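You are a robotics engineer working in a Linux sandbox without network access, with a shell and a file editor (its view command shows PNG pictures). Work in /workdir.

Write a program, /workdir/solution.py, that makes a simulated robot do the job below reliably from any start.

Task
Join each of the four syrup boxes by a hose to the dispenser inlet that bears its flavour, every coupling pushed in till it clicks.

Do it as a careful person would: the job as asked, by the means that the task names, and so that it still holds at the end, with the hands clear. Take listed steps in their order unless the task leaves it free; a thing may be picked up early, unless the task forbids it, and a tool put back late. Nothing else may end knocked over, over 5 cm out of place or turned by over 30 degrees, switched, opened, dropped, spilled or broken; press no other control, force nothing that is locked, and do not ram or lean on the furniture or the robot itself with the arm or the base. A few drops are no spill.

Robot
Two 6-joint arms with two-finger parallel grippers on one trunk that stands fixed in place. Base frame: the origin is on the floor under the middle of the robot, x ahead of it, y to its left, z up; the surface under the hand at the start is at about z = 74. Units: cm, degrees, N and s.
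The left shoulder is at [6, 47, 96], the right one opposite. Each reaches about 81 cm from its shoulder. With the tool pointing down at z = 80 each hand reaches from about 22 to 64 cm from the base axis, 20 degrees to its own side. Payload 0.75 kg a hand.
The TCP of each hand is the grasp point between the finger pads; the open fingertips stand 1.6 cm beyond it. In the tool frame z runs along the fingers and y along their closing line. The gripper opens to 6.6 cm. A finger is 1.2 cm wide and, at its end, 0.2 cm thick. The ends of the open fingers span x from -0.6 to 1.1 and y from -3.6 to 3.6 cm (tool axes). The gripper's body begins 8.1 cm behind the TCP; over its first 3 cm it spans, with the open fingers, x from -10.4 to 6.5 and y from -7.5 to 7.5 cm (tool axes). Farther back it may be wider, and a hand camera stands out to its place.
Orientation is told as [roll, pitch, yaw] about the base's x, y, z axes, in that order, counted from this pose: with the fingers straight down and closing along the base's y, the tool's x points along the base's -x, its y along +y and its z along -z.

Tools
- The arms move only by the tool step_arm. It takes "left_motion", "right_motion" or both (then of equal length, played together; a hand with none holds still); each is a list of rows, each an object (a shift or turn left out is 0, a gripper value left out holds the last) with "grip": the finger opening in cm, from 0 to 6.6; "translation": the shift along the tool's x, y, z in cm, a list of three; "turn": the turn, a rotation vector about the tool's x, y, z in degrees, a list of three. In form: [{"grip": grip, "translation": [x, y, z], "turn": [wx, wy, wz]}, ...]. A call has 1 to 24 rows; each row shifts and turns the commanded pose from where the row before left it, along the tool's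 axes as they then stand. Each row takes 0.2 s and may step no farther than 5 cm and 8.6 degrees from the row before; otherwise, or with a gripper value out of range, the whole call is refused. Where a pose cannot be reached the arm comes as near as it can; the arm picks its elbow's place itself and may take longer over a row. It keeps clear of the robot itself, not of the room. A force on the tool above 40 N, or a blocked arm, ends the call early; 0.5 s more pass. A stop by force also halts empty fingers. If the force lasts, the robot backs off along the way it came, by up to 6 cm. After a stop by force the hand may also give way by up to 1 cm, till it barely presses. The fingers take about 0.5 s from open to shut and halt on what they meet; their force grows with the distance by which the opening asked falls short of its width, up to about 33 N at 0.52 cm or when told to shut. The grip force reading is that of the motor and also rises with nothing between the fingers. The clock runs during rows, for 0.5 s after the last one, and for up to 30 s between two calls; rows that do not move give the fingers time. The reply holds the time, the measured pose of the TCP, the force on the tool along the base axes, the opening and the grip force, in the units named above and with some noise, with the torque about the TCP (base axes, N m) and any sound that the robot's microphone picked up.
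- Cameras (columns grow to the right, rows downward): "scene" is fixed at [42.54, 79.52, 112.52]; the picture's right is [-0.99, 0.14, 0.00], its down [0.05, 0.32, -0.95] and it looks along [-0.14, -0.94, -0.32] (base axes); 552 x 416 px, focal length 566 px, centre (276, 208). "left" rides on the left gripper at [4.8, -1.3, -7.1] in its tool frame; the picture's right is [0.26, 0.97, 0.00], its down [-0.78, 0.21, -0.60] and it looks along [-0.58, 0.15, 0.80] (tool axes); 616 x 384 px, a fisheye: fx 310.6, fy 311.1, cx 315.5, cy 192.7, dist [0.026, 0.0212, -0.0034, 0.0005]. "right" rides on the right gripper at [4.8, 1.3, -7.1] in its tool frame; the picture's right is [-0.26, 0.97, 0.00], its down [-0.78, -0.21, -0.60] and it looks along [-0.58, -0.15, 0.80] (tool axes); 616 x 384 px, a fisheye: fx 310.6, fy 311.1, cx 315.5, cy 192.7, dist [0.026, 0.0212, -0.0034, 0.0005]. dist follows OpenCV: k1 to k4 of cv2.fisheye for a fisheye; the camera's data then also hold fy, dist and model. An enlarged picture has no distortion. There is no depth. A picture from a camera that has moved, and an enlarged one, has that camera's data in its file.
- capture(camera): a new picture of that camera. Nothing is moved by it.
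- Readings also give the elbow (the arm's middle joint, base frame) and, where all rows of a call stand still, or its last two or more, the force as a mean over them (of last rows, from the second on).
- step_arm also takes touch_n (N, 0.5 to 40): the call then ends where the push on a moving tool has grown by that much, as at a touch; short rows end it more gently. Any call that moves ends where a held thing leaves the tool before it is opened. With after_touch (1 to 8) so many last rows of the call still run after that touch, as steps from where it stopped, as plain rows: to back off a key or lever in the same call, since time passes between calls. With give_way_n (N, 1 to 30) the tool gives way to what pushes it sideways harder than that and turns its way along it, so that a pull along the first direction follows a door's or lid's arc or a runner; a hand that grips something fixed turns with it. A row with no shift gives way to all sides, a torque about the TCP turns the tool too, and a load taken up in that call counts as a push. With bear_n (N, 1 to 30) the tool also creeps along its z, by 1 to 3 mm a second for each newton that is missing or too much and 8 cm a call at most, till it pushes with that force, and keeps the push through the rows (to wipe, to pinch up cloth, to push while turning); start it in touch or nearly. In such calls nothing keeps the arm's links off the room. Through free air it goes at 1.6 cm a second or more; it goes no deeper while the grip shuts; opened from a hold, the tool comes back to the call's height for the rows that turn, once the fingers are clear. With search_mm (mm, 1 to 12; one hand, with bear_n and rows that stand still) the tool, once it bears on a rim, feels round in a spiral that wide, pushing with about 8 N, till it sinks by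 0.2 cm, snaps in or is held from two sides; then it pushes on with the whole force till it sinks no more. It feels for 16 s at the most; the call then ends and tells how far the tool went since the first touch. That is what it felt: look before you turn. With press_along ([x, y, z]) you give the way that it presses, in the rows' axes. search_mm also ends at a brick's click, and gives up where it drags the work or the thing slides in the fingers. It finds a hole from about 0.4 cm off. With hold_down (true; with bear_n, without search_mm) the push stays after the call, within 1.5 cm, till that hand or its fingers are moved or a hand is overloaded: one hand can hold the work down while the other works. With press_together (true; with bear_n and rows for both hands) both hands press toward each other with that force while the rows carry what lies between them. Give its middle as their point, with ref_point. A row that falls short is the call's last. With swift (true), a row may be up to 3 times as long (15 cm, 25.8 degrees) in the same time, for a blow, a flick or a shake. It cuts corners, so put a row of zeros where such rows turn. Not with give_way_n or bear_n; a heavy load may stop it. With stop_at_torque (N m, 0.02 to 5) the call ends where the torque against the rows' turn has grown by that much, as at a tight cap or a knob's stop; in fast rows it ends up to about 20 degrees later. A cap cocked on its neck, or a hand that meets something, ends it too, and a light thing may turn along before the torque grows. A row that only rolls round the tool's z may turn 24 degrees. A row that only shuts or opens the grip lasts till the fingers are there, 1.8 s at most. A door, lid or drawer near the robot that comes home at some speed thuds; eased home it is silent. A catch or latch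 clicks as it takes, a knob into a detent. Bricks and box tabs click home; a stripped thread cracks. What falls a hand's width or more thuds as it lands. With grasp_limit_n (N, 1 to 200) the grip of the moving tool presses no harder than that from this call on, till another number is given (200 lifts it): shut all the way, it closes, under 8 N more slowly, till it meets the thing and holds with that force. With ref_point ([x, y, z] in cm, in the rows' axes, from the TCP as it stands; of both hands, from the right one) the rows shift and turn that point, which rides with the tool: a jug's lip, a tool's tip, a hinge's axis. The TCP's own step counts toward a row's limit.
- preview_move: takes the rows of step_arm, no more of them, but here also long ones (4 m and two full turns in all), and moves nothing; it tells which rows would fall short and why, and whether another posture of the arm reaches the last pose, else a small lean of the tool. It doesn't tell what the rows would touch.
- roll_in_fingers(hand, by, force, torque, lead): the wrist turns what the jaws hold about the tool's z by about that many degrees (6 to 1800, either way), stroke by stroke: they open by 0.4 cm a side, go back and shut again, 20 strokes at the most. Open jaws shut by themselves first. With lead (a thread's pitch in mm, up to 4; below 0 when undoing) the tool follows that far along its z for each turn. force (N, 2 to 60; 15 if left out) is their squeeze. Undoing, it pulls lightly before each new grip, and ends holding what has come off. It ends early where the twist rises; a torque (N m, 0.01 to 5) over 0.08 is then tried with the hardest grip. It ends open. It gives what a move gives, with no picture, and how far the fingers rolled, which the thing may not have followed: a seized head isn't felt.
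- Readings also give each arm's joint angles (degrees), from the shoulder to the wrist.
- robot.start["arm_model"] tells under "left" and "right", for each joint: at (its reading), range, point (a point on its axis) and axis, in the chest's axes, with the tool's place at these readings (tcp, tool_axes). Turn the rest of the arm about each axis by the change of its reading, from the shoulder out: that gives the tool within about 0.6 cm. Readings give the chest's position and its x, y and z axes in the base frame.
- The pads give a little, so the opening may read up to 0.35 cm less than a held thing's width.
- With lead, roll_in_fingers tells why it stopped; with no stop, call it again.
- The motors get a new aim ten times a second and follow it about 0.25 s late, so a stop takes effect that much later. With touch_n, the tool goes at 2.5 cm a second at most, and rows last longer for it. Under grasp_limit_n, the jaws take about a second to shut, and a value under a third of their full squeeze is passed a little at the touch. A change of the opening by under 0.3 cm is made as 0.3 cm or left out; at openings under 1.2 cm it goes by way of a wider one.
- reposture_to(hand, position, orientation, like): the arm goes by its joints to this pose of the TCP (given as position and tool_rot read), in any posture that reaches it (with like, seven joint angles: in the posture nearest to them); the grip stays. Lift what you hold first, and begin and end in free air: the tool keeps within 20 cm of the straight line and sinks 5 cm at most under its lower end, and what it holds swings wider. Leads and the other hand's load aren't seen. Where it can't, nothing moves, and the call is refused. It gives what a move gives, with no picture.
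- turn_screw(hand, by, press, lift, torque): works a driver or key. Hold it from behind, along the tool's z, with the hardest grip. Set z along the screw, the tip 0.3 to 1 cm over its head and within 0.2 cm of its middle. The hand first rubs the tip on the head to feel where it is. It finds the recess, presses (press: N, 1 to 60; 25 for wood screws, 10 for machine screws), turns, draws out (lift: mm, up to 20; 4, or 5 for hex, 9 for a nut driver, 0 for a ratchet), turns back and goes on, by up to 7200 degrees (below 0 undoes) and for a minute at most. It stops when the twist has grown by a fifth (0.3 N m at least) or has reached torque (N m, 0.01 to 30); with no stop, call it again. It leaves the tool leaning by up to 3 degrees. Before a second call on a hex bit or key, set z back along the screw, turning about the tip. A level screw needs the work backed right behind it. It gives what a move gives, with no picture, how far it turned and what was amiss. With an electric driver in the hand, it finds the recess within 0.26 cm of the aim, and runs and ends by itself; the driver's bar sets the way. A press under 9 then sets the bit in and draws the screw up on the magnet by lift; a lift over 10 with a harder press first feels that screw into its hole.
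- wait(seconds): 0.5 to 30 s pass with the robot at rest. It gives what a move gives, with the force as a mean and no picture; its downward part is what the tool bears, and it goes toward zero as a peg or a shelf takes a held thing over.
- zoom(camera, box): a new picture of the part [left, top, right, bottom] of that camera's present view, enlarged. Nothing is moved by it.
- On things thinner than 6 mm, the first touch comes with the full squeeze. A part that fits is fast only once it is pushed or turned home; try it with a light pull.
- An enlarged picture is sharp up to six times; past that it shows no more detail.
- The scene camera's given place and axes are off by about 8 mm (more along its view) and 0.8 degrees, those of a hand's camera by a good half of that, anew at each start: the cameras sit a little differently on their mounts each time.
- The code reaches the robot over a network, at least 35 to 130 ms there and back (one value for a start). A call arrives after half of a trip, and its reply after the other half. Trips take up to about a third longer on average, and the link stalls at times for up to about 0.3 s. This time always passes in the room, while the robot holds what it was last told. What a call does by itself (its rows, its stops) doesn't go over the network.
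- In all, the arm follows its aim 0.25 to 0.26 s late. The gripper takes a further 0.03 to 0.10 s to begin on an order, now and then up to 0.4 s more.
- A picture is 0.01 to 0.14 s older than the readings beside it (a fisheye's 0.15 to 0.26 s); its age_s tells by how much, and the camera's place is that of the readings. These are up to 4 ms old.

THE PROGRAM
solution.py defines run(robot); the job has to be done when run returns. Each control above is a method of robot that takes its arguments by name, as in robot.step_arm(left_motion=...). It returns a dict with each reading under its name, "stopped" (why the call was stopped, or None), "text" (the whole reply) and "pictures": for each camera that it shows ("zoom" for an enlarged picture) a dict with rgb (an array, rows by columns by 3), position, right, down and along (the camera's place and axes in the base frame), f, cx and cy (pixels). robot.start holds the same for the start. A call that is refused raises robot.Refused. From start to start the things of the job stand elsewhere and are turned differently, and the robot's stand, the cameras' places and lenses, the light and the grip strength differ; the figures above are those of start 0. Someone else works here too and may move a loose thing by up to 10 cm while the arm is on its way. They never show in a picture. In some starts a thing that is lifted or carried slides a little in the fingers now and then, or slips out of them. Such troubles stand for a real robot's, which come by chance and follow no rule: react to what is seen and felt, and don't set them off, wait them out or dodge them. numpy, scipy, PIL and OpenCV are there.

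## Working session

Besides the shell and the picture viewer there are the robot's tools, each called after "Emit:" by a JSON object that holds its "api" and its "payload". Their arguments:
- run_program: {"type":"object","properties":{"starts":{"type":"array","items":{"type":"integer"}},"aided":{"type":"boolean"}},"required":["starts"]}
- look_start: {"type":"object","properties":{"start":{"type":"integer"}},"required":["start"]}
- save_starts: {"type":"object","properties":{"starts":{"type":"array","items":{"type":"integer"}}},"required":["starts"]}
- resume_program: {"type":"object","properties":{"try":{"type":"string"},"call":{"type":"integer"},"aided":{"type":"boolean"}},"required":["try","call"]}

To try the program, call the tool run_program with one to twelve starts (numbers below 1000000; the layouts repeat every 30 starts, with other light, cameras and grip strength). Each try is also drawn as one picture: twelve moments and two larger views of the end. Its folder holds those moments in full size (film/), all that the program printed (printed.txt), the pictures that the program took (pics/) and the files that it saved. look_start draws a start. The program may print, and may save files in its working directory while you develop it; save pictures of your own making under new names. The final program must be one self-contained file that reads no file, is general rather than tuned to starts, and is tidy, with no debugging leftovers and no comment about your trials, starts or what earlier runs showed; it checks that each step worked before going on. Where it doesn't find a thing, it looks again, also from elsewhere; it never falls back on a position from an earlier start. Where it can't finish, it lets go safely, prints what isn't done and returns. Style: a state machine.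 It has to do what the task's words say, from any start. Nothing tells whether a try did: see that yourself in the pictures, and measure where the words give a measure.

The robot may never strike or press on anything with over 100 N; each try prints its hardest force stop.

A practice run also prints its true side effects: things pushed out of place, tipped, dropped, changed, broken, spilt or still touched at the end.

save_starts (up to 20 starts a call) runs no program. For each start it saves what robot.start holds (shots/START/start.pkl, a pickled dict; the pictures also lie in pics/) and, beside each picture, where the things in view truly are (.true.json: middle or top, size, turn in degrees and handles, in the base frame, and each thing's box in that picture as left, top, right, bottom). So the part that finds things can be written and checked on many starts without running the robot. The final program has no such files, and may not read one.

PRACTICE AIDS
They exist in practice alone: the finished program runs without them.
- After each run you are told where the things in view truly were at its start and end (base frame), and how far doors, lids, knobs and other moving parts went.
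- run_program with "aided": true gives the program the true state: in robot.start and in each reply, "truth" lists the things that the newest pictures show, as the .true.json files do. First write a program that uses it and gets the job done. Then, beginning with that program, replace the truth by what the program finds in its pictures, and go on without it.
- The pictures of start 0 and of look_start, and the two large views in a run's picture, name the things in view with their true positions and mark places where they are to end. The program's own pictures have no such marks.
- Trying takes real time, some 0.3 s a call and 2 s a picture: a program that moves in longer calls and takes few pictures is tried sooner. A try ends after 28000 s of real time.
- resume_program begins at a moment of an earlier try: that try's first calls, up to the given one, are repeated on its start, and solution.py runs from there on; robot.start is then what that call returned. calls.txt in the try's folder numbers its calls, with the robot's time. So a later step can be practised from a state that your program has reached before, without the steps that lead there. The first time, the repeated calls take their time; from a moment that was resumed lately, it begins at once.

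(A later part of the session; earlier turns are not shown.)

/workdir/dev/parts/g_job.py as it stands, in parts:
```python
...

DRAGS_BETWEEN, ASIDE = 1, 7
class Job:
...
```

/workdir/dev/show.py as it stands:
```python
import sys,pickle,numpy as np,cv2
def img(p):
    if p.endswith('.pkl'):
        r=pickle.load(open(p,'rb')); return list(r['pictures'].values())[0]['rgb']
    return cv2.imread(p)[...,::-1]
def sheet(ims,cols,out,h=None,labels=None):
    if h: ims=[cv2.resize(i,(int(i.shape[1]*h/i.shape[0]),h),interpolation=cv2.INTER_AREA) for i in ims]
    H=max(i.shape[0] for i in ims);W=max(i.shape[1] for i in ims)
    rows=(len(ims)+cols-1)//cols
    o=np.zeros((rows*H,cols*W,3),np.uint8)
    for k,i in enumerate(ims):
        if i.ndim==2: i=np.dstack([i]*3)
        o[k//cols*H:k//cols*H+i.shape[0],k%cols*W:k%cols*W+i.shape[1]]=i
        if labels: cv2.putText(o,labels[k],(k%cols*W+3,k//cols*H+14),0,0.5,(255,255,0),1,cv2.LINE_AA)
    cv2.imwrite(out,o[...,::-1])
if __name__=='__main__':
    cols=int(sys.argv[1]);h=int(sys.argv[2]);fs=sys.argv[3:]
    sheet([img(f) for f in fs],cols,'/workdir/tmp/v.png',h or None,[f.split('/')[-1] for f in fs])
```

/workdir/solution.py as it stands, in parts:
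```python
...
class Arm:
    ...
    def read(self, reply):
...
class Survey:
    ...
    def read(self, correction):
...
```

```bash
cd /workdir; cat dev/parts/c_arm.py dev/parts/d_map.py
```

```text
# ------------------------------------------------------------------ the arms

# The hand's housing, its rail, the motor with the wrist, and the camera: from and to along each of the tool's axes.
HAND_BODY = np.concatenate([grid(*(np.linspace(low, high, int((high - low) / 2.5) + 2) for low, high in part)) for part in (
    [(-10.4, -5), (-2.4, 2.4), (-14, -9.3)], [(-3, 3), (-7.5, 7.5), (-10.5, -7.6)],
    [(-3.3, 3), (-3, 3), (-28, -10)], [(3.5, 7), (-3.3, 3.3), (-10, -6.5)])])


class Arm:
    """One arm: its kinematics, its newest readings and the pose that it is told to keep."""
    JOINTS = [0, 1, 3, 4, 5, 6]
    STIFFNESS = np.array([75, 230, 250, 55, 90, 17]) * 100.0
    REACH = 58.5
    LEAST_WRIST_BEND = np.radians(14)
    TRUNK_FRONT, TRUNK_TOP = 16.8, 90

    def __init__(self, robot, name):
        self.robot, self.name = robot, name
        self.side = 1 if name == 'left' else -1
        model = robot.start['arm_model'][name]
        chest = Pose(np.array(robot.start['chest position']), np.array(robot.start['chest axes']).T)
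        self.home_angles = np.radians(model['at'])[self.JOINTS]
        self.limits = np.radians(model['range'])[self.JOINTS]
        self.pivots = chest.to_base(np.array(model['point'])[self.JOINTS])
        self.hinges = unit(np.array(model['axis'])[self.JOINTS] @ chest.axes.T)
        self.home = Pose(chest.to_base(np.array(model['tcp'])), chest.axes @ np.array(model['tool_axes']).T)
        self.shoulder = self.pivots[1]
        self.wrist = self.home.to_tool(self.pivots[4])
        self.clicks = 0
        self.read(robot.start)
        self.aim = self.pose
        self.camera = self.pose.to_tool(np.array(robot.start['pictures'][name]['position']))
        self.camera_error, self.calibrated = np.zeros(3), False

    def read(self, reply):
        self.reply = reply
        self.clicks += 'snap' in reply['text']
        rotation = Rotation.from_euler('xyz', reply[self.name + '_tool_rot'], degrees=True).as_matrix()
        self.pose = Pose(np.array(reply[self.name + '_position']), rotation @ HAND_DOWN)
        self.angles = np.radians(reply[self.name + '_joint angles'])[self.JOINTS]
        self.opening, self.squeeze = reply[self.name + '_opening'], reply[self.name + '_grasp_force']
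        self.force = np.array(reply[self.name + '_force'])

    def forward(self, angles):
        """The tool's pose and the Jacobian at these joint angles."""
        rotation, shift, hinges, pivots = np.eye(3), np.zeros(3), [], []
        steps = turn(self.hinges * (angles - self.home_angles)[:, None])
        for hinge, pivot, step in zip(self.hinges, self.pivots, steps):
            hinges.append(rotation @ hinge)
            pivots.append(rotation @ pivot + shift)
            rotation = rotation @ step
            shift = pivots[-1] - rotation @ pivot
        pose = Pose(rotation @ self.home.position + shift, rotation @ self.home.axes)
        return pose, np.c_[np.cross(hinges, pose.position - pivots), hinges].T

    def solve(self, pose):
        """The joint angles for a pose, with the elbow up and the wrist bent downward."""
        angles = self.home_angles.copy()
        now, wanted = self.pivots[4] - self.shoulder, pose.to_base(self.wrist) - self.shoulder
        angles[0] += self.hinges[0, 2] * (np.arctan2(wanted[1], wanted[0]) - np.arctan2(now[1], now[0]))
        for _ in range(6):
            reached, jacobian = self.forward(angles)
            wrist = reached.to_base(self.wrist)
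            slopes = jacobian[:3, :3] + np.cross(jacobian[3:, :3].T, wrist - reached.position).T
            angles[:3] += np.clip(np.linalg.solve(slopes, self.shoulder + wanted - wrist), -0.6, 0.6)
        angles[3:] = 0
        straight, jacobian = self.forward(angles)
        forearm, hinge, fingers = jacobian[3:, 3:].T
        frame = np.array([forearm, hinge, np.cross(forearm, hinge)])
        rest = frame @ pose.axes @ straight.axes.T @ frame.T
        angles[3:] = Rotation.from_matrix(rest).as_euler('XYX') * [1, 1, np.sign(forearm @ fingers)]
        return angles

    def stretch(self, pose):
        return np.linalg.norm(pose.to_base(self.wrist) - self.shoulder)

    def reaches(self, pose, spare=0.0):
        x, _, z = pose.to_base(HAND_BODY).T
        blocked = (x < self.TRUNK_FRONT + 0.4 * spare) & (z < self.TRUNK_TOP) | (z < TABLE + 1.5)
        if blocked.any() or not 22 < self.stretch(pose) < self.REACH - spare:
            return False
        angles = self.solve(pose)
        margins = 0.1 + spare * np.array([0, 0, 0, 0, 0, 0.15])
        within = (angles > self.limits[:, 0] + margins) & (angles < self.limits[:, 1] - margins)
        return within.all() and angles[4] > self.LEAST_WRIST_BEND + np.radians(3 * spare)

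    def route(self, start, goal):
        """Poses along a smooth motion of the joints that does not sag below the straight way."""
        first, last = self.solve(start), self.solve(goal)
        count = int(np.degrees(np.abs(last - first).max()) / 4) + 1
        poses = []
        for share in np.arange(1, count) / count:
            height = start.position[2] + share * (goal.position[2] - start.position[2])
            poses.append(self.forward(first + share * (last - first))[0].raised_to(height))
        return poses + [goal]

    def follow(self, poses, step=4.5, grip=None, **options):
        """Goes straight from pose to pose. Any stop but an awaited touch is a setback."""
        aims = [self.aim]
        for goal in poses:
            aims += divided(aims[-1], goal, step)
        rows = [{'translation': list(a.to_tool(b.position)), 'turn': list(np.degrees(turn_vector(a.axes.T @ b.axes)))}
                for a, b in zip(aims, aims[1:])]
        rows.append({})
        if grip is not None:
            rows[0]['grip'] = grip
        for first in range(0, len(rows), 24):
            self.read(self.robot.step_arm(**{self.name + '_motion': rows[first:first + 24]}, **options))
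            if 'lies on the row' in self.reply['text']:
                way = unit(aims[-1].position - aims[0].position)
                self.aim = aims[0].shifted((self.pose.position - aims[0].position) @ way * way)
                return
            if self.reply['stopped'] or 'out of reach' in self.reply['text']:
                note('STOP', self.name, self.reply['stopped'], self.pose.position, aims[-1].position)
                self.aim = self.pose
                raise Setback(self.reply['stopped'] or 'a pose is out of reach')
        self.aim = aims[-1]

    def travel(self, goal, **options):
        self.follow(self.route(self.aim, goal), **options)

    def correct(self, goal, **options):
        """Moves the aim by what the readings lack of the goal, which makes up for friction and sag."""
        aim = Pose(self.aim.position + goal.position - self.pose.position, goal.axes @ self.pose.axes.T @ self.aim.axes)
        self.follow([aim], step=1.5, **options)

    def renew_aim(self):
        """Tells the robot the aim outright, since rows only add to an aim that stops may have changed."""
        angles = Rotation.from_matrix(self.aim.axes @ HAND_DOWN).as_euler('xyz', degrees=True)
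        self.read(self.robot.reposture_to(hand=self.name, position=list(self.aim.position), orientation=list(angles),
                                          like=self.reply[self.name + '_joint angles']))

    def grip(self, opening, **options):
        self.follow([], grip=opening, **options)

    def lag(self):
        """By how much friction and load keep each joint from its aim."""
        return self.solve(self.aim) - self.solve(self.pose)

    def pressing(self, pose, lag, force, point):
        """The aim at which the soft joints, held at this pose and lagging so, exert this force through this point."""
        angles = self.solve(pose)
        torques = self.forward(angles)[1].T @ np.r_[force, np.cross(point - pose.position, force)]
        return self.forward(angles + lag + torques / self.STIFFNESS)[0]

    def calibrate_camera(self):
        """Learns from a picture of the open fingers where the camera really sits on the hand."""
        picture = Picture(self.robot.capture(camera=self.name)['pictures'][self.name])
        picture.eye, picture.axes = self.pose.to_tool(picture.eye), picture.axes @ self.pose.axes
        shifts = grid(*[np.arange(-1.8, 1.81, 0.15)] * 3)
        line, share = locate(picture, Fingers(self.opening), Line(np.zeros(3), X), shifts, [X], 0.12, fixed_axis=True)
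        if share > 0.6:
            self.camera, self.camera_error, self.calibrated = picture.eye - line.origin, line.origin, True
        note('  camera', self.name, line.origin, share)

    def develop(self, data):
        picture = Picture(data)
        picture.eye -= self.pose.axes @ self.camera_error
        picture.leave_out(Fingers(self.opening), self.pose)
        return picture

    def picture(self):
        return self.develop(self.robot.capture(camera=self.name)['pictures'][self.name])

    def close_up(self, overview, point, radius):
        """An enlarged picture of the surroundings of a point in the overview."""
        half = np.clip(radius * overview.pixels_per_cm(point), 52, 150)
        centre = np.clip(overview.project(point), half, overview.size - half)
        box = [int(value) for value in (*(centre - half), *(centre + half))]
        return self.develop(self.robot.zoom(camera=self.name, box=box)['pictures']['zoom'])


# ------------------------------------------------------------------ a map of the hoses

def join_views(pictures):
    """Turns pictures taken from one spot so that each agrees with the one before."""
    finder, matcher = cv2.SIFT_create(contrastThreshold=0.02), cv2.BFMatcher(crossCheck=True)
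    features = [finder.detectAndCompute(picture.rgb, picture.clear.astype('u1')) for picture in pictures]
    for i in range(1, len(pictures)):
        (known_points, known), (new_points, new) = features[i - 1], features[i]
        if min(len(known_points), len(new_points)) < 10:
            continue
        pairs = np.array([(known_points[match.queryIdx].pt, new_points[match.trainIdx].pt)
                          for match in matcher.match(known, new)]) + 0.5
        wanted = unit(pictures[i - 1].point(pairs[:, 0], TABLE + 2) - pictures[i].eye)
        seen = pictures[i].ray(pairs[:, 1])
        correction, over_table = np.eye(3), wanted[:, 0] > -0.1
        for tolerance in np.radians([7, 3, 1.5, 0.7, 0.35]):
            agree = over_table & (np.linalg.norm(seen @ correction.T - wanted, axis=1) < tolerance)
            if agree.sum() >= 6:
                correction = Rotation.align_vectors(wanted[agree], seen[agree])[0].as_matrix()
        pictures[i].axes = pictures[i].axes @ correction.T


def disc(diameter):
    return cv2.getStructuringElement(cv2.MORPH_ELLIPSE, (int(diameter) | 1,) * 2)


class Map:
    """A level plane as the pictures show it, between two corners; columns run along x and rows along y."""
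    CELL = 0.2

    def __init__(self, pictures, low, high, height):
        self.low, self.height = np.array(low[:2]), height
        size = ((np.array(high[:2]) - self.low) / self.CELL).astype(int)
        self.points = self.point(np.indices(size).T + 0.5)
        total, weights = 0, 1e-9
        for picture in pictures:
            pixels = picture.project(self.points)
            weight = sample(cv2.distanceTransform(picture.clear.astype('u1'), cv2.DIST_L2, 3), pixels) ** 4
            total, weights = total + weight[..., None] * sample(picture.rgb, pixels), weights + weight
        self.clear = weights > 0.5
        nearest = ndimage.distance_transform_edt(~self.clear, return_distances=False, return_indices=True)
        self.log = np.log(total / weights[..., None] + 15).astype('f4')[tuple(nearest)]

    def point(self, cells):
        return np.concatenate([self.low + self.CELL * cells, np.full(cells[..., :1].shape, self.height)], -1)

    def value(self, image, points):
        cells = (points[..., :2] - self.low) / self.CELL
        return sample(image, cells.reshape(-1, cells.shape[-2], 2)).reshape(points.shape[:-1] + image.shape[2:])


def front_direction(area, flavour, socket):
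    """The axis of a socket, from the level edges of the coloured label above it."""
    likeness = cv2.GaussianBlur(colour_likeness(area, flavour), (0, 0), 1.5)
    dy, dx = np.gradient(likeness)
    near = (np.abs(area.points - socket - [8, 0, 0]) < [5.5, 12, 1]).all(2)
    slants = np.degrees(np.arctan(dy[near] / (dx[near] + 1e-9)))
    votes, edges = np.histogram(slants, 71, (-35.5, 35.5), weights=np.hypot(dx, dy)[near] ** 2)
    return heading(np.radians(edges[ndimage.gaussian_filter1d(votes, 2).argmax()] + 0.5))


def front_spots(area):
    """The coloured spots on a map at the sockets' height that have no other, such as a label's, in front of them."""
    spots = [(flavour, area.point(spot)) for flavour in FLAVOURS for spot in colour_spots(area, flavour, 1 / area.CELL, 0.11)]
    return [(flavour, point) for flavour, point in spots
            if not any(point[0] - other[0] > max(2, 0.6 * abs(point[1] - other[1])) for _, other in spots)]


def find_sockets(area):
    """The spouts of the boxes and the inlets that the map shows, by flavour and kind."""
    spots, sockets = front_spots(area), {}
    for flavour, point in spots:
        in_row = any(name != flavour and 3.5 < np.linalg.norm(other - point) < 7 for name, other in spots)
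        sockets.setdefault((flavour, 'inlet' if in_row else 'box'), point)
    row = sorted((point for (_, kind), point in sockets.items() if kind == 'inlet'), key=lambda point: point[1])
    if len(row) < 3:
        raise Setback('the inlets are not in sight')
    for (flavour, kind), point in sockets.items():
        axis = front_direction(area, flavour, point) if kind == 'box' else unit(np.cross(row[-1] - row[0], UP))
        sockets[flavour, kind] = Line(point - SOCKET.middle * axis, axis)
    return sockets


def track_sockets(area, known):
    """The known sockets where the map shows them, and the keys of those it does show; the others shift with the rest."""
    spots = front_spots(area)
    shifts = {key: [point - line.at(SOCKET.middle) for flavour, point in spots if flavour == key[0]] for key, line in known.items()}
    small = [shift for options in shifts.values() for shift in options if np.linalg.norm(shift) < 7]
    if len(small) < 2:
        raise Setback('the sockets are not in sight')
    common = np.median(small, 0)
    sockets, seen = {}, set()
    for key, line in known.items():
        # A box may have been moved aside; a spot that lies farther back is its label.
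        near = [shift for shift in shifts[key] if np.linalg.norm(shift - common) < (12 if key[1] == 'box' else 2.5)
                and (shift - common)[0] < 3]
        sockets[key] = line.shifted(min(near, key=lambda shift: shift[0] + 0.3 * np.linalg.norm(shift - common), default=common))
        seen.update([key] if near else [])
    return sockets, seen


class Hose(NamedTuple):
    """A way that a hose may run, in steps of 1 cm, from one coupling to the other."""
    start: Line
    path: np.ndarray
    end: Line
    cost: float

    def dearer(self, by):
        return self._replace(cost=self.cost + by)


class Front(NamedTuple):
    """The ends of the cheapest ways of one length along a hose, and which ends of the front before they go on from."""
    points: np.ndarray
    angles: np.ndarray
    costs: np.ndarray
    parents: np.ndarray


def path_through(fronts, index):
    """The way that leads to this end of the last front."""
    path = []
    for front in fronts[::-1]:
        path.append(front.points[index])
        index = front.parents[index]
    return np.array(path[::-1])


class HoseMap(Map):
    """Where the white hoses and their couplings lie."""
    ANGLES = np.radians(np.arange(0, 360, 7.5))
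    BENDS = np.radians([-30, -23, -17, -12, -7, -3, 0, 3, 7, 12, 17, 23, 30])
    BEAM = 2500

    def __init__(self, pictures, low, high):
        super().__init__(pictures, low, high, TABLE + 0.7)
        self.eye = pictures[-1].eye
        grey = cv2.GaussianBlur(self.log.min(2), (0, 0), 0.5)
        ground = cv2.morphologyEx(cv2.medianBlur(grey, 5), cv2.MORPH_CLOSE, disc(0.6 / self.CELL))
        lighter = grey - cv2.morphologyEx(ground, cv2.MORPH_OPEN, disc(4.4 / self.CELL))
        contrast = np.maximum(cv2.GaussianBlur(cv2.dilate(lighter, disc(2.6 / self.CELL)), (0, 0), 3), 0.45)
        self.white = np.clip(2 * lighter / contrast - 0.5, 0, 1) * self.clear
        xx, xy, yy = (-6 * ndimage.gaussian_filter(grey, 1.3, order=order) / contrast for order in ((0, 2), (1, 1), (2, 0)))
        self.ridges = np.dstack([(xx + yy) / 2, (yy - xx) / 2, -xy])
        self.beige = cv2.medianBlur(255 * (self.log[..., 0] - self.log[..., 2] > 0.2).astype('u1'), 25) > 0
        self.room = self.CELL * ndimage.distance_transform_edt(self.clear & (self.white < 0.6)).astype('f4')
        self.taken, self.toll = 0 * self.white, 1.5 * (1 - self.white)

    @cached_property
    def coupling_scores(self):
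        return np.array([self.coupling_score(angle) for angle in self.ANGLES])

    def mark_taken(self, paths):
        """Marks the ways of hoses that are done with, which later traces will shun."""
        for path in paths:
            cv2.polylines(self.taken, [((path[:, :2] - self.low) / self.CELL).astype('i4')], False, 1, round(1.2 / self.CELL))
        self.toll += 0.7 * self.taken

    def image_of(self, point):
        """Where a raised point shows on the map."""
        return self.eye + (point - self.eye) * (self.eye[2] - self.height) / (self.eye[2] - point[2])

    def sector(self, angles):
        return np.round(angles / self.ANGLES[1]).astype(int) % len(self.ANGLES)

    def coupling_score(self, angle):
        """For each cell, how much it looks like the middle of a coupling whose hose leaves at this angle."""
        offsets = (np.indices((55, 55)).T - 27) * self.CELL
        along, aside = offsets @ heading(angle)[:2], np.abs(offsets @ heading(angle + np.pi / 2)[:2])
        kernel = 0
        for first, last, inner, outer, weight in COUPLING_ZONES:
            zone = np.clip(np.min([along - first, last - along, aside - inner, outer - aside], 0) / self.CELL + 0.5, 0, 1)
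            kernel = kernel + weight * zone / zone.sum()
        return cv2.filter2D(self.white, -1, kernel.astype('f4')) - 0.3 - 0.4 * self.beige

    def score(self, coupling):
        """How much the map looks like this coupling."""
        sector = self.sector(np.arctan2(*coupling.axis[1::-1]))
        return self.value(self.coupling_scores[sector], coupling.at(COUPLING.middle)[None, None]).item()

    def share(self, image, stretch):
        """The mean of an image along a straight stretch of hose."""
        cells = stretch.at(COUPLING.middle) + grid(np.linspace(-2, 2, 9), [-0.3, 0, 0.3], [0]) @ axes_along(stretch.axis)
        return self.value(image, cells[None]).mean()

    def crowding(self, middles, axes):
        """How near to other hoses couplings would lie at these places."""
        bodies = middles[:, None] + np.arange(-3, 4)[:, None] * axes[:, None]
        return (2.5 - np.minimum(self.value(self.room, bodies), 2.5)).mean(1) ** 2

    def couplings(self, least):
        """The couplings with at least this score, the clearest first."""
        best = self.coupling_scores.max(0)
        peaks = [tuple(peak) for peak in np.argwhere((best > least) & (best == cv2.dilate(best, disc(2.6 / self.CELL))))]
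        return [lying(self.points[peak], heading(self.ANGLES[self.coupling_scores[(..., *peak)].argmax()]))
                for peak in sorted(peaks, key=lambda peak: -best[peak])]

    def trace(self, coupling, count):
        """A beam search along the white ridges from a coupling's rear: its front after each of so many steps of 1 cm."""
        aside, bend = grid(np.arange(-1.2, 1.3, 0.2), np.radians([-15, 0, 15])).T
        points = self.image_of(coupling.at(COUPLING_LENGTH)) + aside[:, None] * axes_along(coupling.axis)[1]
        angles, costs, fronts = np.arctan2(*coupling.axis[1::-1]) + bend, aside ** 2, []
        # A hose has straight legs and a bend in its middle.
        for stiffness in np.interp(np.abs(np.arange(count) - HOSE_LENGTH / 2), [BEND_HALF, BEND_HALF + 4], [SOFT, STIFF]):
            angles = angles[:, None] + self.BENDS
            ahead, left = np.cos(angles), np.sin(angles)
            ways = np.dstack([ahead, left, 0 * angles])
            points = points[:, None] + ways
            mean, cosine, sine = np.moveaxis(self.value(self.ridges, points), -1, 0)
            ridge = np.clip(0.5 * mean + 1.5 * (cosine * (ahead ** 2 - left ** 2) + sine * 2 * ahead * left), 0, 1)
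            toll = (self.value(self.toll, points) + self.value(self.toll, points - ways / 2)) / 2
            costs = (costs[:, None] + toll + 0.8 - ridge + stiffness * self.BENDS ** 2).ravel()
            order = np.argsort(costs)[:5 * self.BEAM]
            points, angles = points.reshape(-1, 3)[order], angles.ravel()[order]
            states = np.round(points[:, :2] / 0.3) @ [1e6, 1e3] + self.sector(angles)
            kept = np.sort(np.unique(states, return_index=True)[1])[:self.BEAM]
            points, angles, costs = points[kept], angles[kept], costs[order[kept]]
            fronts.append(Front(points, angles, costs, order[kept] // len(self.BENDS)))
        return fronts

    def follow(self, coupling, edge):
        """The likely ways of the hose that leaves this coupling; one may hang over the table's edge, one may end unseen."""
        rear = coupling.at(COUPLING_LENGTH)
        length = HOSE_LENGTH + 0.7 * (rear - self.image_of(rear)) @ coupling.axis
        fronts, arrivals, hanging, blind = self.trace(coupling, int(length) + 7), [], [], []
        for count, (points, angles, costs, _) in enumerate(fronts, 1):
            ways = np.c_[np.cos(angles), np.sin(angles), 0 * angles]
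            for i in np.flatnonzero((points[:, 0] < edge - 1.5) & (ways[:, 0] < -0.5) & (count < length))[:1]:
                hanging.append((costs[i] + HANGING, count, i, lying(points[i] - (length + 3 - count) * X, X)))
            if count > length - 7:
                middles = points + (COUPLING_LENGTH - COUPLING.middle) * ways
                columns, rows = np.clip((middles[:, :2] - self.low) / self.CELL, 0, np.array(self.white.shape[::-1]) - 1).astype(int).T
                scores = self.coupling_scores[self.sector(angles + np.pi), rows, columns]
                totals = costs + UNLIKENESS * (1 - np.maximum(scores, 0)) + 0.15 * (count - length) ** 2
                arrivals += [(totals[i], count, i, lying(middles[i], -ways[i])) for i in np.flatnonzero(scores > 0.35)[:150]]
                blind += [(totals[i], count, i, lying(middles[i], -ways[i])) for i in [totals.argmin()]]
        hoses = []
        for total, count, index, end in sorted(arrivals + sorted(hanging)[:1] + sorted(blind)[:1], key=lambda arrival: arrival[0]):
            if len(hoses) < 6 and not any(same_coupling(end, hose.end) for hose in hoses):
                hoses.append(Hose(coupling, path_through(fronts[:count], index), end, total))
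        return hoses

    def offset_from(self, earlier, point):
        """How far the surroundings of a point of an earlier map lie off on this one, and how alike they look."""
        reach = 5.6
        around = (np.indices(np.array(self.white.shape[::-1]) + 2 * round(reach / self.CELL)).T + 0.5) - reach / self.CELL
        now, fits = cv2.GaussianBlur(self.white, (0, 0), 2), []
        for angle in np.radians([-8, -4, 0, 4, 8]):
            points = point + (self.point(around) - point) @ turn(angle * UP)
            before = cv2.GaussianBlur(earlier.value(earlier.white, points), (0, 0), 2)
            likeness = np.nan_to_num(cv2.matchTemplate(before, now, cv2.TM_CCOEFF_NORMED, mask=self.clear.astype('f4')))
            offsets = reach - self.CELL * np.indices(likeness.shape[::-1]).T
            likeness -= 0.003 * (offsets ** 2).sum(2)
            fits.append((likeness.max(), *offsets.reshape(-1, 2)[likeness.argmax()]))
        likeness, *offset = max(fits)
        return np.array([*offset, 0]), likeness


def lying(middle, axis):
    return Line(np.r_[middle[:2], TABLE + 0.9] - COUPLING.middle * axis, axis)


def untraced(coupling):
    """The first stretch of a coupling's hose, taken to be straight."""
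    return Hose(coupling, coupling.at(COUPLING_LENGTH + np.arange(6, 0, -1)[:, None]), coupling, UNTRACED)


def same_coupling(a, b):
    along, aside, _ = axes_along(a.axis) @ (a.at(COUPLING.middle) - b.at(COUPLING.middle))
    return abs(along) < 3 and abs(aside) < 1.2 and a.axis @ b.axis > 0.7


HOSE_LENGTH = 54
BEND_HALF, SOFT, STIFF = 7, 4, 30
# What it costs to take for a coupling something wholly unlike one, to do without seeing one, and without a traced way.
UNLIKENESS, HANGING, UNTRACED = 14, 17, 32
# Around a coupling's middle: from, to (toward the hose), inner, outer (to either side), weight of whiteness there.
COUPLING_ZONES = [(-1.3, 1.3, -1, 0.4, 0.3), (-1.3, 1.3, 0.4, 0.8, 0.7), (-1.3, 1.3, 1.25, 1.7, -0.4),
                  (-2.9, -2.1, -1, 1.0, -0.5), (-4.4, -3.4, -1, 0.7, -0.2), (1.9, 3.2, 0.6, 1.0, -0.6), (3, 5, -1, 0.3, 0.3)]
```

```bash
cd /workdir; export OMP_NUM_THREADS=1 OPENBLAS_NUM_THREADS=1; python3 dev/sr.py e v 5 260 0.1:11-13 2.1:6-12 4.1:3-7; cat dev/dbg.py; cat dev/build.sh
```

```text
# ---- development helpers
import pickle
np.set_printoptions(precision=2, suppress=True, linewidth=220)
def fmt(a):
    if isinstance(a, Line): return f'L({a.origin} {a.axis})'
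    if isinstance(a, (float, np.floating)): return f'{a:.2f}'
    return str(a)
def note(*a):
    with open('log.txt', 'a') as f: print(*[fmt(x) for x in a], f'#{_count[0]}', file=f)
_count = [0]
def save_img(name, rgb):
    _count[0] += 1
    cv2.imwrite(f'd{_count[0]:03d}_{name}.jpg', rgb[..., ::-1], [1, 88])
def draw_fit(picture, shape, line, text=''):
    im = (255 * (picture.rgb / 255.) ** 0.7).astype('u1').copy()
    im[~picture.clear, 2] = 120
    for u in picture.project(shape.outline(line, picture.eye)[0]):
        if np.isfinite(u).all() and np.abs(u).max() < 5000: cv2.circle(im, (int(u[0]), int(u[1])), 1, (255, 0, 0), -1)
    cv2.putText(im, text, (5, 40), 0, 0.8, (255, 255, 0), 2)
    return im
_locate, _refine, _inside = locate, refine, [0]
def locate(picture, shape, *a, **k):
    _inside[0] = 1; r = _locate(picture, shape, *a, **k); _inside[0] = 0
    if r[1] < 0.65 and shape in (SOCKET, COUPLING):
        st = {**{k: v for k, v in picture.__dict__.items() if k not in ('log', 'rgb', 'clear')}, 'rgb': cv2.imencode('.png', picture.rgb)[1], 'clear': np.packbits(picture.clear)}
        pickle.dump((st, shape is SOCKET, tuple(a[0])), open(f'l{_count[0] + 1:03d}.pkl', 'wb'))
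    save_img('loc_' + ('S' if shape is SOCKET else 'C'), draw_fit(picture, shape, r[0], f'{r[1]:.2f}')); return r
def refine(picture, shape, *a, **k):
    r = _refine(picture, shape, *a, **k)
    if not _inside[0]: save_img('ref_' + ('S' if shape is SOCKET else 'C'), draw_fit(picture, shape, r[0], f'{r[1]:.2f}'))
    return r
def truth_marks(things, C=None, S=None):
    C = [] if C is None else C; S = {} if S is None else S
    for t in things:
        if t['name'] == 'syrup hose': hose = t
        if 'coupling' in t['name']:
            c = np.array(t['centre']); k = np.array(hose['corners']); d = np.linalg.norm(k - c, axis=1); a = unit(k[d.argmin()] - c)
            if d.min() < 3.2 and not any(np.linalg.norm(o.at(2.85) - c) < 1 for o in C): C.append(Line(c - 2.85 * a, a))
        if 'box' in t['name']:
            a = heading(np.radians(t['yaw'] + 90)); S[t['name'].split()[0], 'box'] = Line(np.array([*t['centre'][:2], 78.2]) - 11.6 * a, a)
        if 'disp' in t['name']:
            for n, dy in zip(('mint', 'lemon', 'grape', 'peach'), (7.5, 2.5, -2.5, -7.5)): S[n, 'inlet'] = Line(np.array([t['centre'][0] - 11.6, t['centre'][1] + dy, 78.2]), X)
    return C, S

def topdown(m, im=None, k=2):
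    if im is None: im=np.clip(np.exp(m.log)-15,0,255).astype('u1')
    elif im.ndim==2: im=np.dstack([(np.clip(im,0,1)*255).astype('u1')]*3)
    out=cv2.resize(np.ascontiguousarray(np.swapaxes(im,0,1)[::-1,::-1]),None,fx=k,fy=k)
    def px(p):
        c=(np.asarray(p)[...,:2]-m.low)/m.CELL*k
        return np.stack([out.shape[1]-c[...,1],out.shape[0]-c[...,0]],-1).round().astype(int)
    return out,px
_kept = {}
def draw_survey(s, ends=(), coupling=None, text=''):
    im, px = topdown(s.map, k=1.5)
    for k, l in s.sockets.items(): cv2.line(im, px(s.map.image_of(l.origin)), px(s.map.image_of(l.at(2))), (0, 0, 0), 1)
    for c in s.loose: cv2.circle(im, px(c.at(3.1)), 1 + int(2.5 * s.certainty(c)), (0, 160, 0), -1)
    cv2.line(im, px([s.edge, -99]), px([s.edge, 99]), (255, 128, 0), 1)
    for hose, col in zip(ends[:2], ((255, 0, 0), (0, 0, 255))):
        if len(hose.path) > 1: cv2.polylines(im, [px(hose.path)], False, col, 1)
    for _, path, end, cost in ends[:3]:
        cv2.putText(im, f'{cost:.0f}', px(end.at(-1.5)), 0, .5, (255, 255, 0), 1)
    if coupling is not None: cv2.circle(im, px(coupling.at(3.1)), 13, (255, 0, 255), 1)
    cv2.putText(im, text, (5, im.shape[0] - 8), 0, .55, (255, 255, 0), 2)
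    return im
_truths = []
_picture = Arm.picture
def _pic(self):
    r = self.robot.capture(camera=self.name); _truths.append(r.get('truth')); del _truths[:-5]
    return self.develop(r['pictures'][self.name])
Arm.picture = _pic
def true_hoses(truths):
    H = {}
    for t in truths:
        if isinstance(t, dict): t = t.get('things') or sum([v for v in t.values() if isinstance(v, list)], [])
        hose = None
        for x in t or []:
            if x['name'] == 'syrup hose':
                c = np.array(x['centre']); hose = next((k for k in H if np.linalg.norm(c - k) < 0.6), tuple(c)); H.setdefault(hose, [])
            if 'coupling' in x['name'] and hose is not None and not any(np.linalg.norm(np.array(x['centre']) - o) < 0.6 for o in H[hose]): H[hose].append(np.array(x['centre']))
    return list(H.values())
def judge(j):
    H = _kept.get('truth')
    if not H or j.grasp.on_hose: return ''
    p = j.coupling.at(2.85); d, h, c = min(((np.linalg.norm((c - p)[:2]) + 3 * (c[2] > 77.5), i, k) for i, h in enumerate(H) for k, c in enumerate(h)))
    other = [o for k, o in enumerate(H[h]) if k != c]; low = [o for h in H for o in h if o[2] < 73]
    good = (other and np.linalg.norm(other[0] - j.survey.plugged[j.anchor].at(2.85)) < 5) if j.anchor else not (other and other[0][2] > 77.9)
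    return f'true {d:.1f} ' + ('' if good and d < 4.5 else 'WRONG ') + ('LOW' if low else '')
def keep(what, *a):
    if what == 'survey':
        pictures, j, side = a; _count[0] += 1; _kept.pop('ends', None); _kept['truth'] = true_hoses(_truths)
        state = [{**{k: v for k, v in p.__dict__.items() if k not in ('log', 'rgb', 'clear')}, 'rgb': cv2.imencode('.png', p.rgb)[1], 'clear': np.packbits(p.clear)} for p in pictures]
        pickle.dump(dict(pictures=state, known={k: tuple(v) for k, v in j.sockets.items()}, plugged=set(j.plugged), side=side, truth=_kept['truth'], correction=j.corrections[side],
                         target=j.target, hint=j.hint and (tuple(j.hint.place), j.hint.weight)), open(f's{_count[0]:03d}.pkl', 'wb'))
        note('  survey', f's{_count[0]:03d}')
    if what == 'ends': _kept['ends'] = a[1]
    if what == 'plan':
        j, arm = a; note('  judge', judge(j))
        im = draw_survey(j.survey, _kept.get('ends', ()), j.coupling, f'{_count[0] + 1} {j.target[0]} {j.target[1]} {arm.name} {j.after_pick.__name__}')
        if j.grasp.on_hose:
            px = topdown(j.survey.map, k=1.5)[1]; t = j.tug; g = t.stretch.at(3.1); cv2.polylines(im, [px([g] + [p.position for p in t.way])], False, (0, 255, 255), 2); t.hint and cv2.line(im, px(t.hint.place.at(1)), px(t.hint.place.at(5.7)), (0, 255, 0), 2)
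        save_img('map', im)
    if what == 'above':
        area, c, off = a; im, px = topdown(area, k=3); cv2.line(im, px(c.shifted(off).origin), px(c.shifted(off).at(5.7)), (255, 0, 0), 1); save_img('above', im)
    if what == 'final':
        j = a[0]; print('rounds', j.rounds, 'setbacks', j.attempt, 'plugged', len(j.plugged)); pairs = set()
        for side in (1, -1):
            try:
                j.survey_side(side); save_img('map', draw_survey(j.survey, text='final'))
                for h in _kept['truth']:
                    keys = [min(j.sockets, key=lambda k: np.linalg.norm(j.sockets[k].at(-1.4) - c)) if abs(c[2] - 78.2) < 0.25 else ('loose', '') for c in h]
                    if len(keys) == 2: pairs.add(' '.join(sorted(k[0][:2] + k[1][:1] for k in keys)))
            except Setback as e: note('final', e)
        note('PAIRS', sorted(pairs)); j.use(j.arms[1])

Job.MOST_ROUNDS = 32
_recover = Job.recover
def _rec(self, *a):
    if self.attempt >= 10: self.rounds = 99
    return _recover(self, *a)
Job.recover = _rec
#!/bin/bash
# build.sh [extra files...] -> solution.py
cd /workdir; cat dev/parts/*.py "$@" > solution.py
```

View /workdir/tmp/v.png

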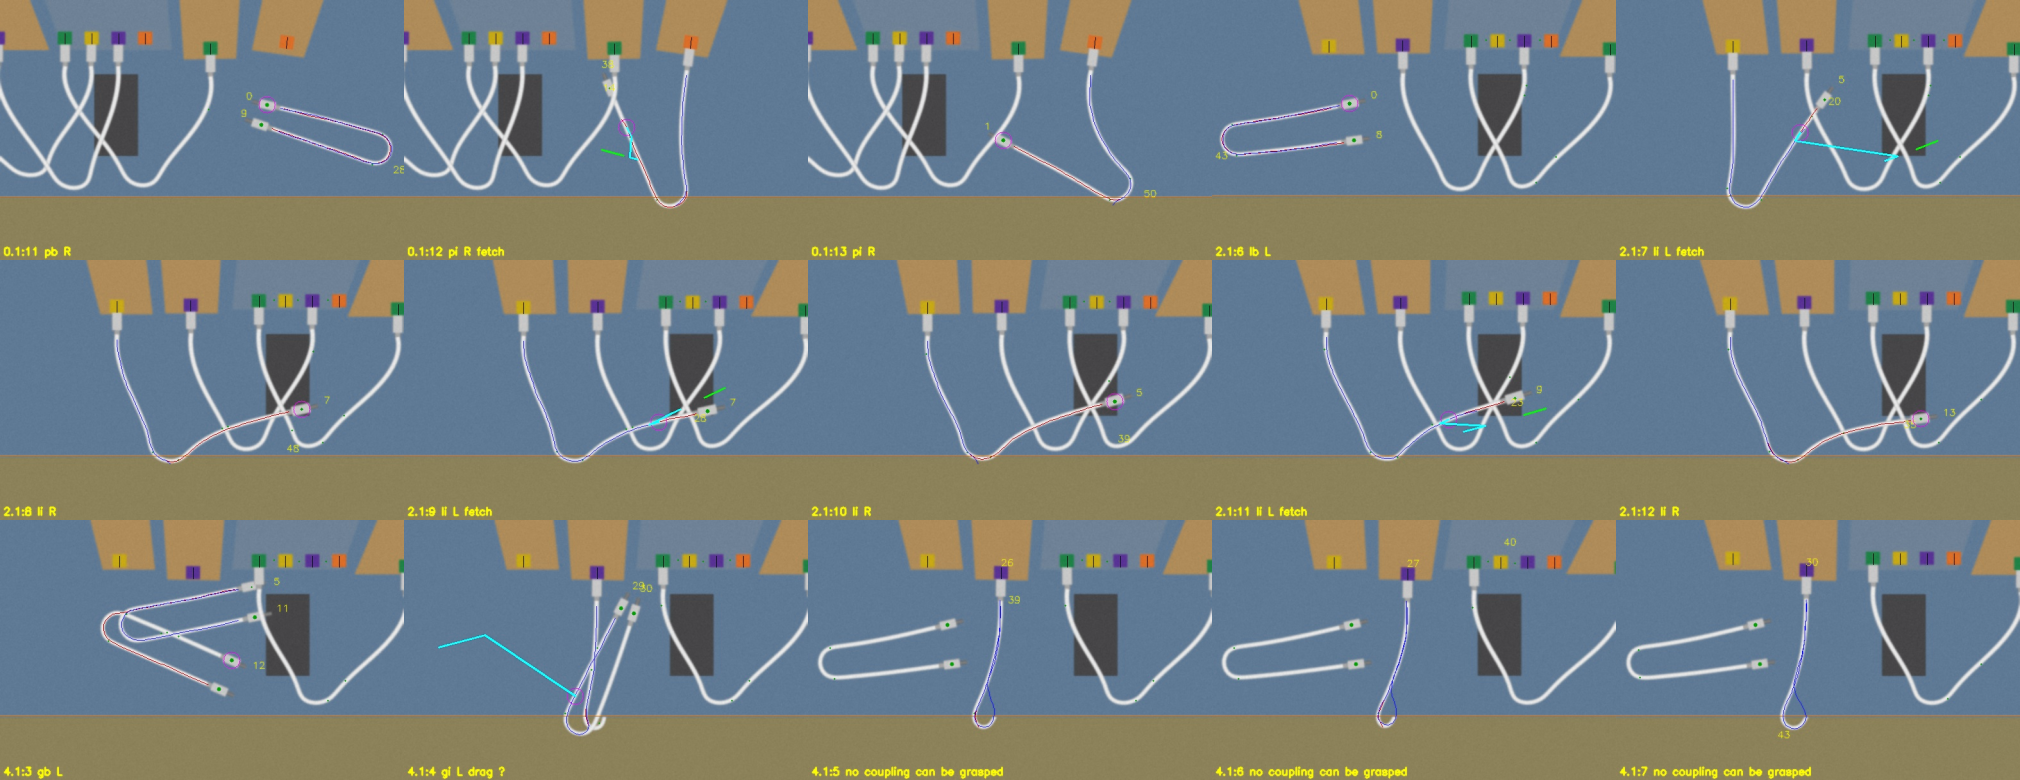

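```bash
cd /workdir; pkill -f sim.py; sed -i 's/^DRAGS_BETWEEN, ASIDE = 1, 7/DRAGS_BETWEEN, ASIDE = 1, 5/' dev/parts/g_job.py; dev/build.sh dev/dbg.py; python3 -c "import ast;ast.parse(open('solution.py').read())"; cat dev/sum.py dev/lg.sh dev/maps.py
```

```text
"""sum.py RUNPREFIX : one line a round"""
import sys,glob,re
for d in sorted(glob.glob(f'/workdir/runs/{sys.argv[1]}*')):
    print('==',d.split('/')[-1]); row=''; tgt=''; n=0; f=''
    for l in open(d+'/log.txt'):
        l=l.rstrip(); k=l.split('#')[-1]
        if l.startswith('  ends'):
            c=[float(x) for x in re.findall(r'(-?[\d.]+)@',l)]; tgt='m%.0f '%(c[1]-c[0]) if len(c)>1 else 'm- '
        if l.startswith('  target'): tgt=''.join(w[0] for w in re.findall(r"'(\w+)'",l)[:2])+' '+tgt
        if l.startswith('  plan'):
            g=re.search(r'place=([\d.]+), tilt=(\d+), roll=(-?\d+), opening=([\d.]+), backward=(\w)',l).groups()
            row+=f" | {tgt}{l.split()[2][0].upper()}"+('' if 'carry' in l else ' TUG#'+k if 'draw_free' in l else ' shift')+(' ?' if 'doubtful' in l else '')+('' if g[0]=='3.3' and g[4]=='F' or g[0]=='3.1' else f' p{g[0]}'+'b'*(g[4]=='T')); tgt=''; n=0
        if l.startswith('  judge'): row+=' WRONG#'+k if 'WRONG' in l else ''; row+=' LOW' if 'LOW' in l else ''
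        if l.startswith('PAIRS') or l.startswith('EMPTY'): row+=' || '+l
        if l.startswith('   str'): n+=1; f=l.split()[1]
        if l.startswith('PLUGGED'): row+=' OK'+('' if n<13 else f'({n},{f})')
        if l.startswith('SETBACK'): row+=' !!'+tgt+' '.join(w for w in l.split()[1:-1] if w not in('the','is','a','to','be'))[:44]+' #'+k; tgt=''
    print(row)
#!/bin/bash
# lg.sh RUN [from [to]] : condensed log
grep -E "${P:-ends|plan|SETB|opening [0-9]|pulled|lying|stretch|EMPTY|PLUGGED|STOP|rest}" runs/${1/s/_start}/log.txt | awk -F'#' -v a=${2:-0} -v b=${3:-9999} '$NF>=a && $NF<=b' | sed -E 's/Grasp\(place=/G(/; s/(tilt|roll|opening|backward|on_hose)=//g; s/, False, False//; s/ +/ /g; s/ 74.9 \]/]/' | cut -c1-${W:-130}
"""maps.py RUN:i,j,k ... : sheet of the i-th maps (or #N: last picture of kind map at or before N; dN: that picture)"""
import sys,glob,os
sys.path.insert(0,'/workdir/dev')
from show import sheet,img
fs=[]
for a in sys.argv[3:]:
    run,idx=a.split(':'); run=run.replace('s','_start'); M=sorted(glob.glob(f'/workdir/runs/{run}/d*_map.jpg'))
    for i in idx.split(','):
        if i[0]=='d': fs+=glob.glob(f'/workdir/runs/{run}/d{int(i[1:]):03d}_*')
        elif i[0]=='#': fs.append([m for m in M if int(os.path.basename(m)[1:4])<=int(i[1:])+1][-1])
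        else: fs.append(M[int(i)])
if os.path.exists('/workdir/tmp/v.png'): os.remove('/workdir/tmp/v.png')
sheet([img(f) for f in fs],int(sys.argv[1]),'/workdir/tmp/v.png',int(sys.argv[2]),[f.split('_start')[1].split('_')[0] for f in fs])
```

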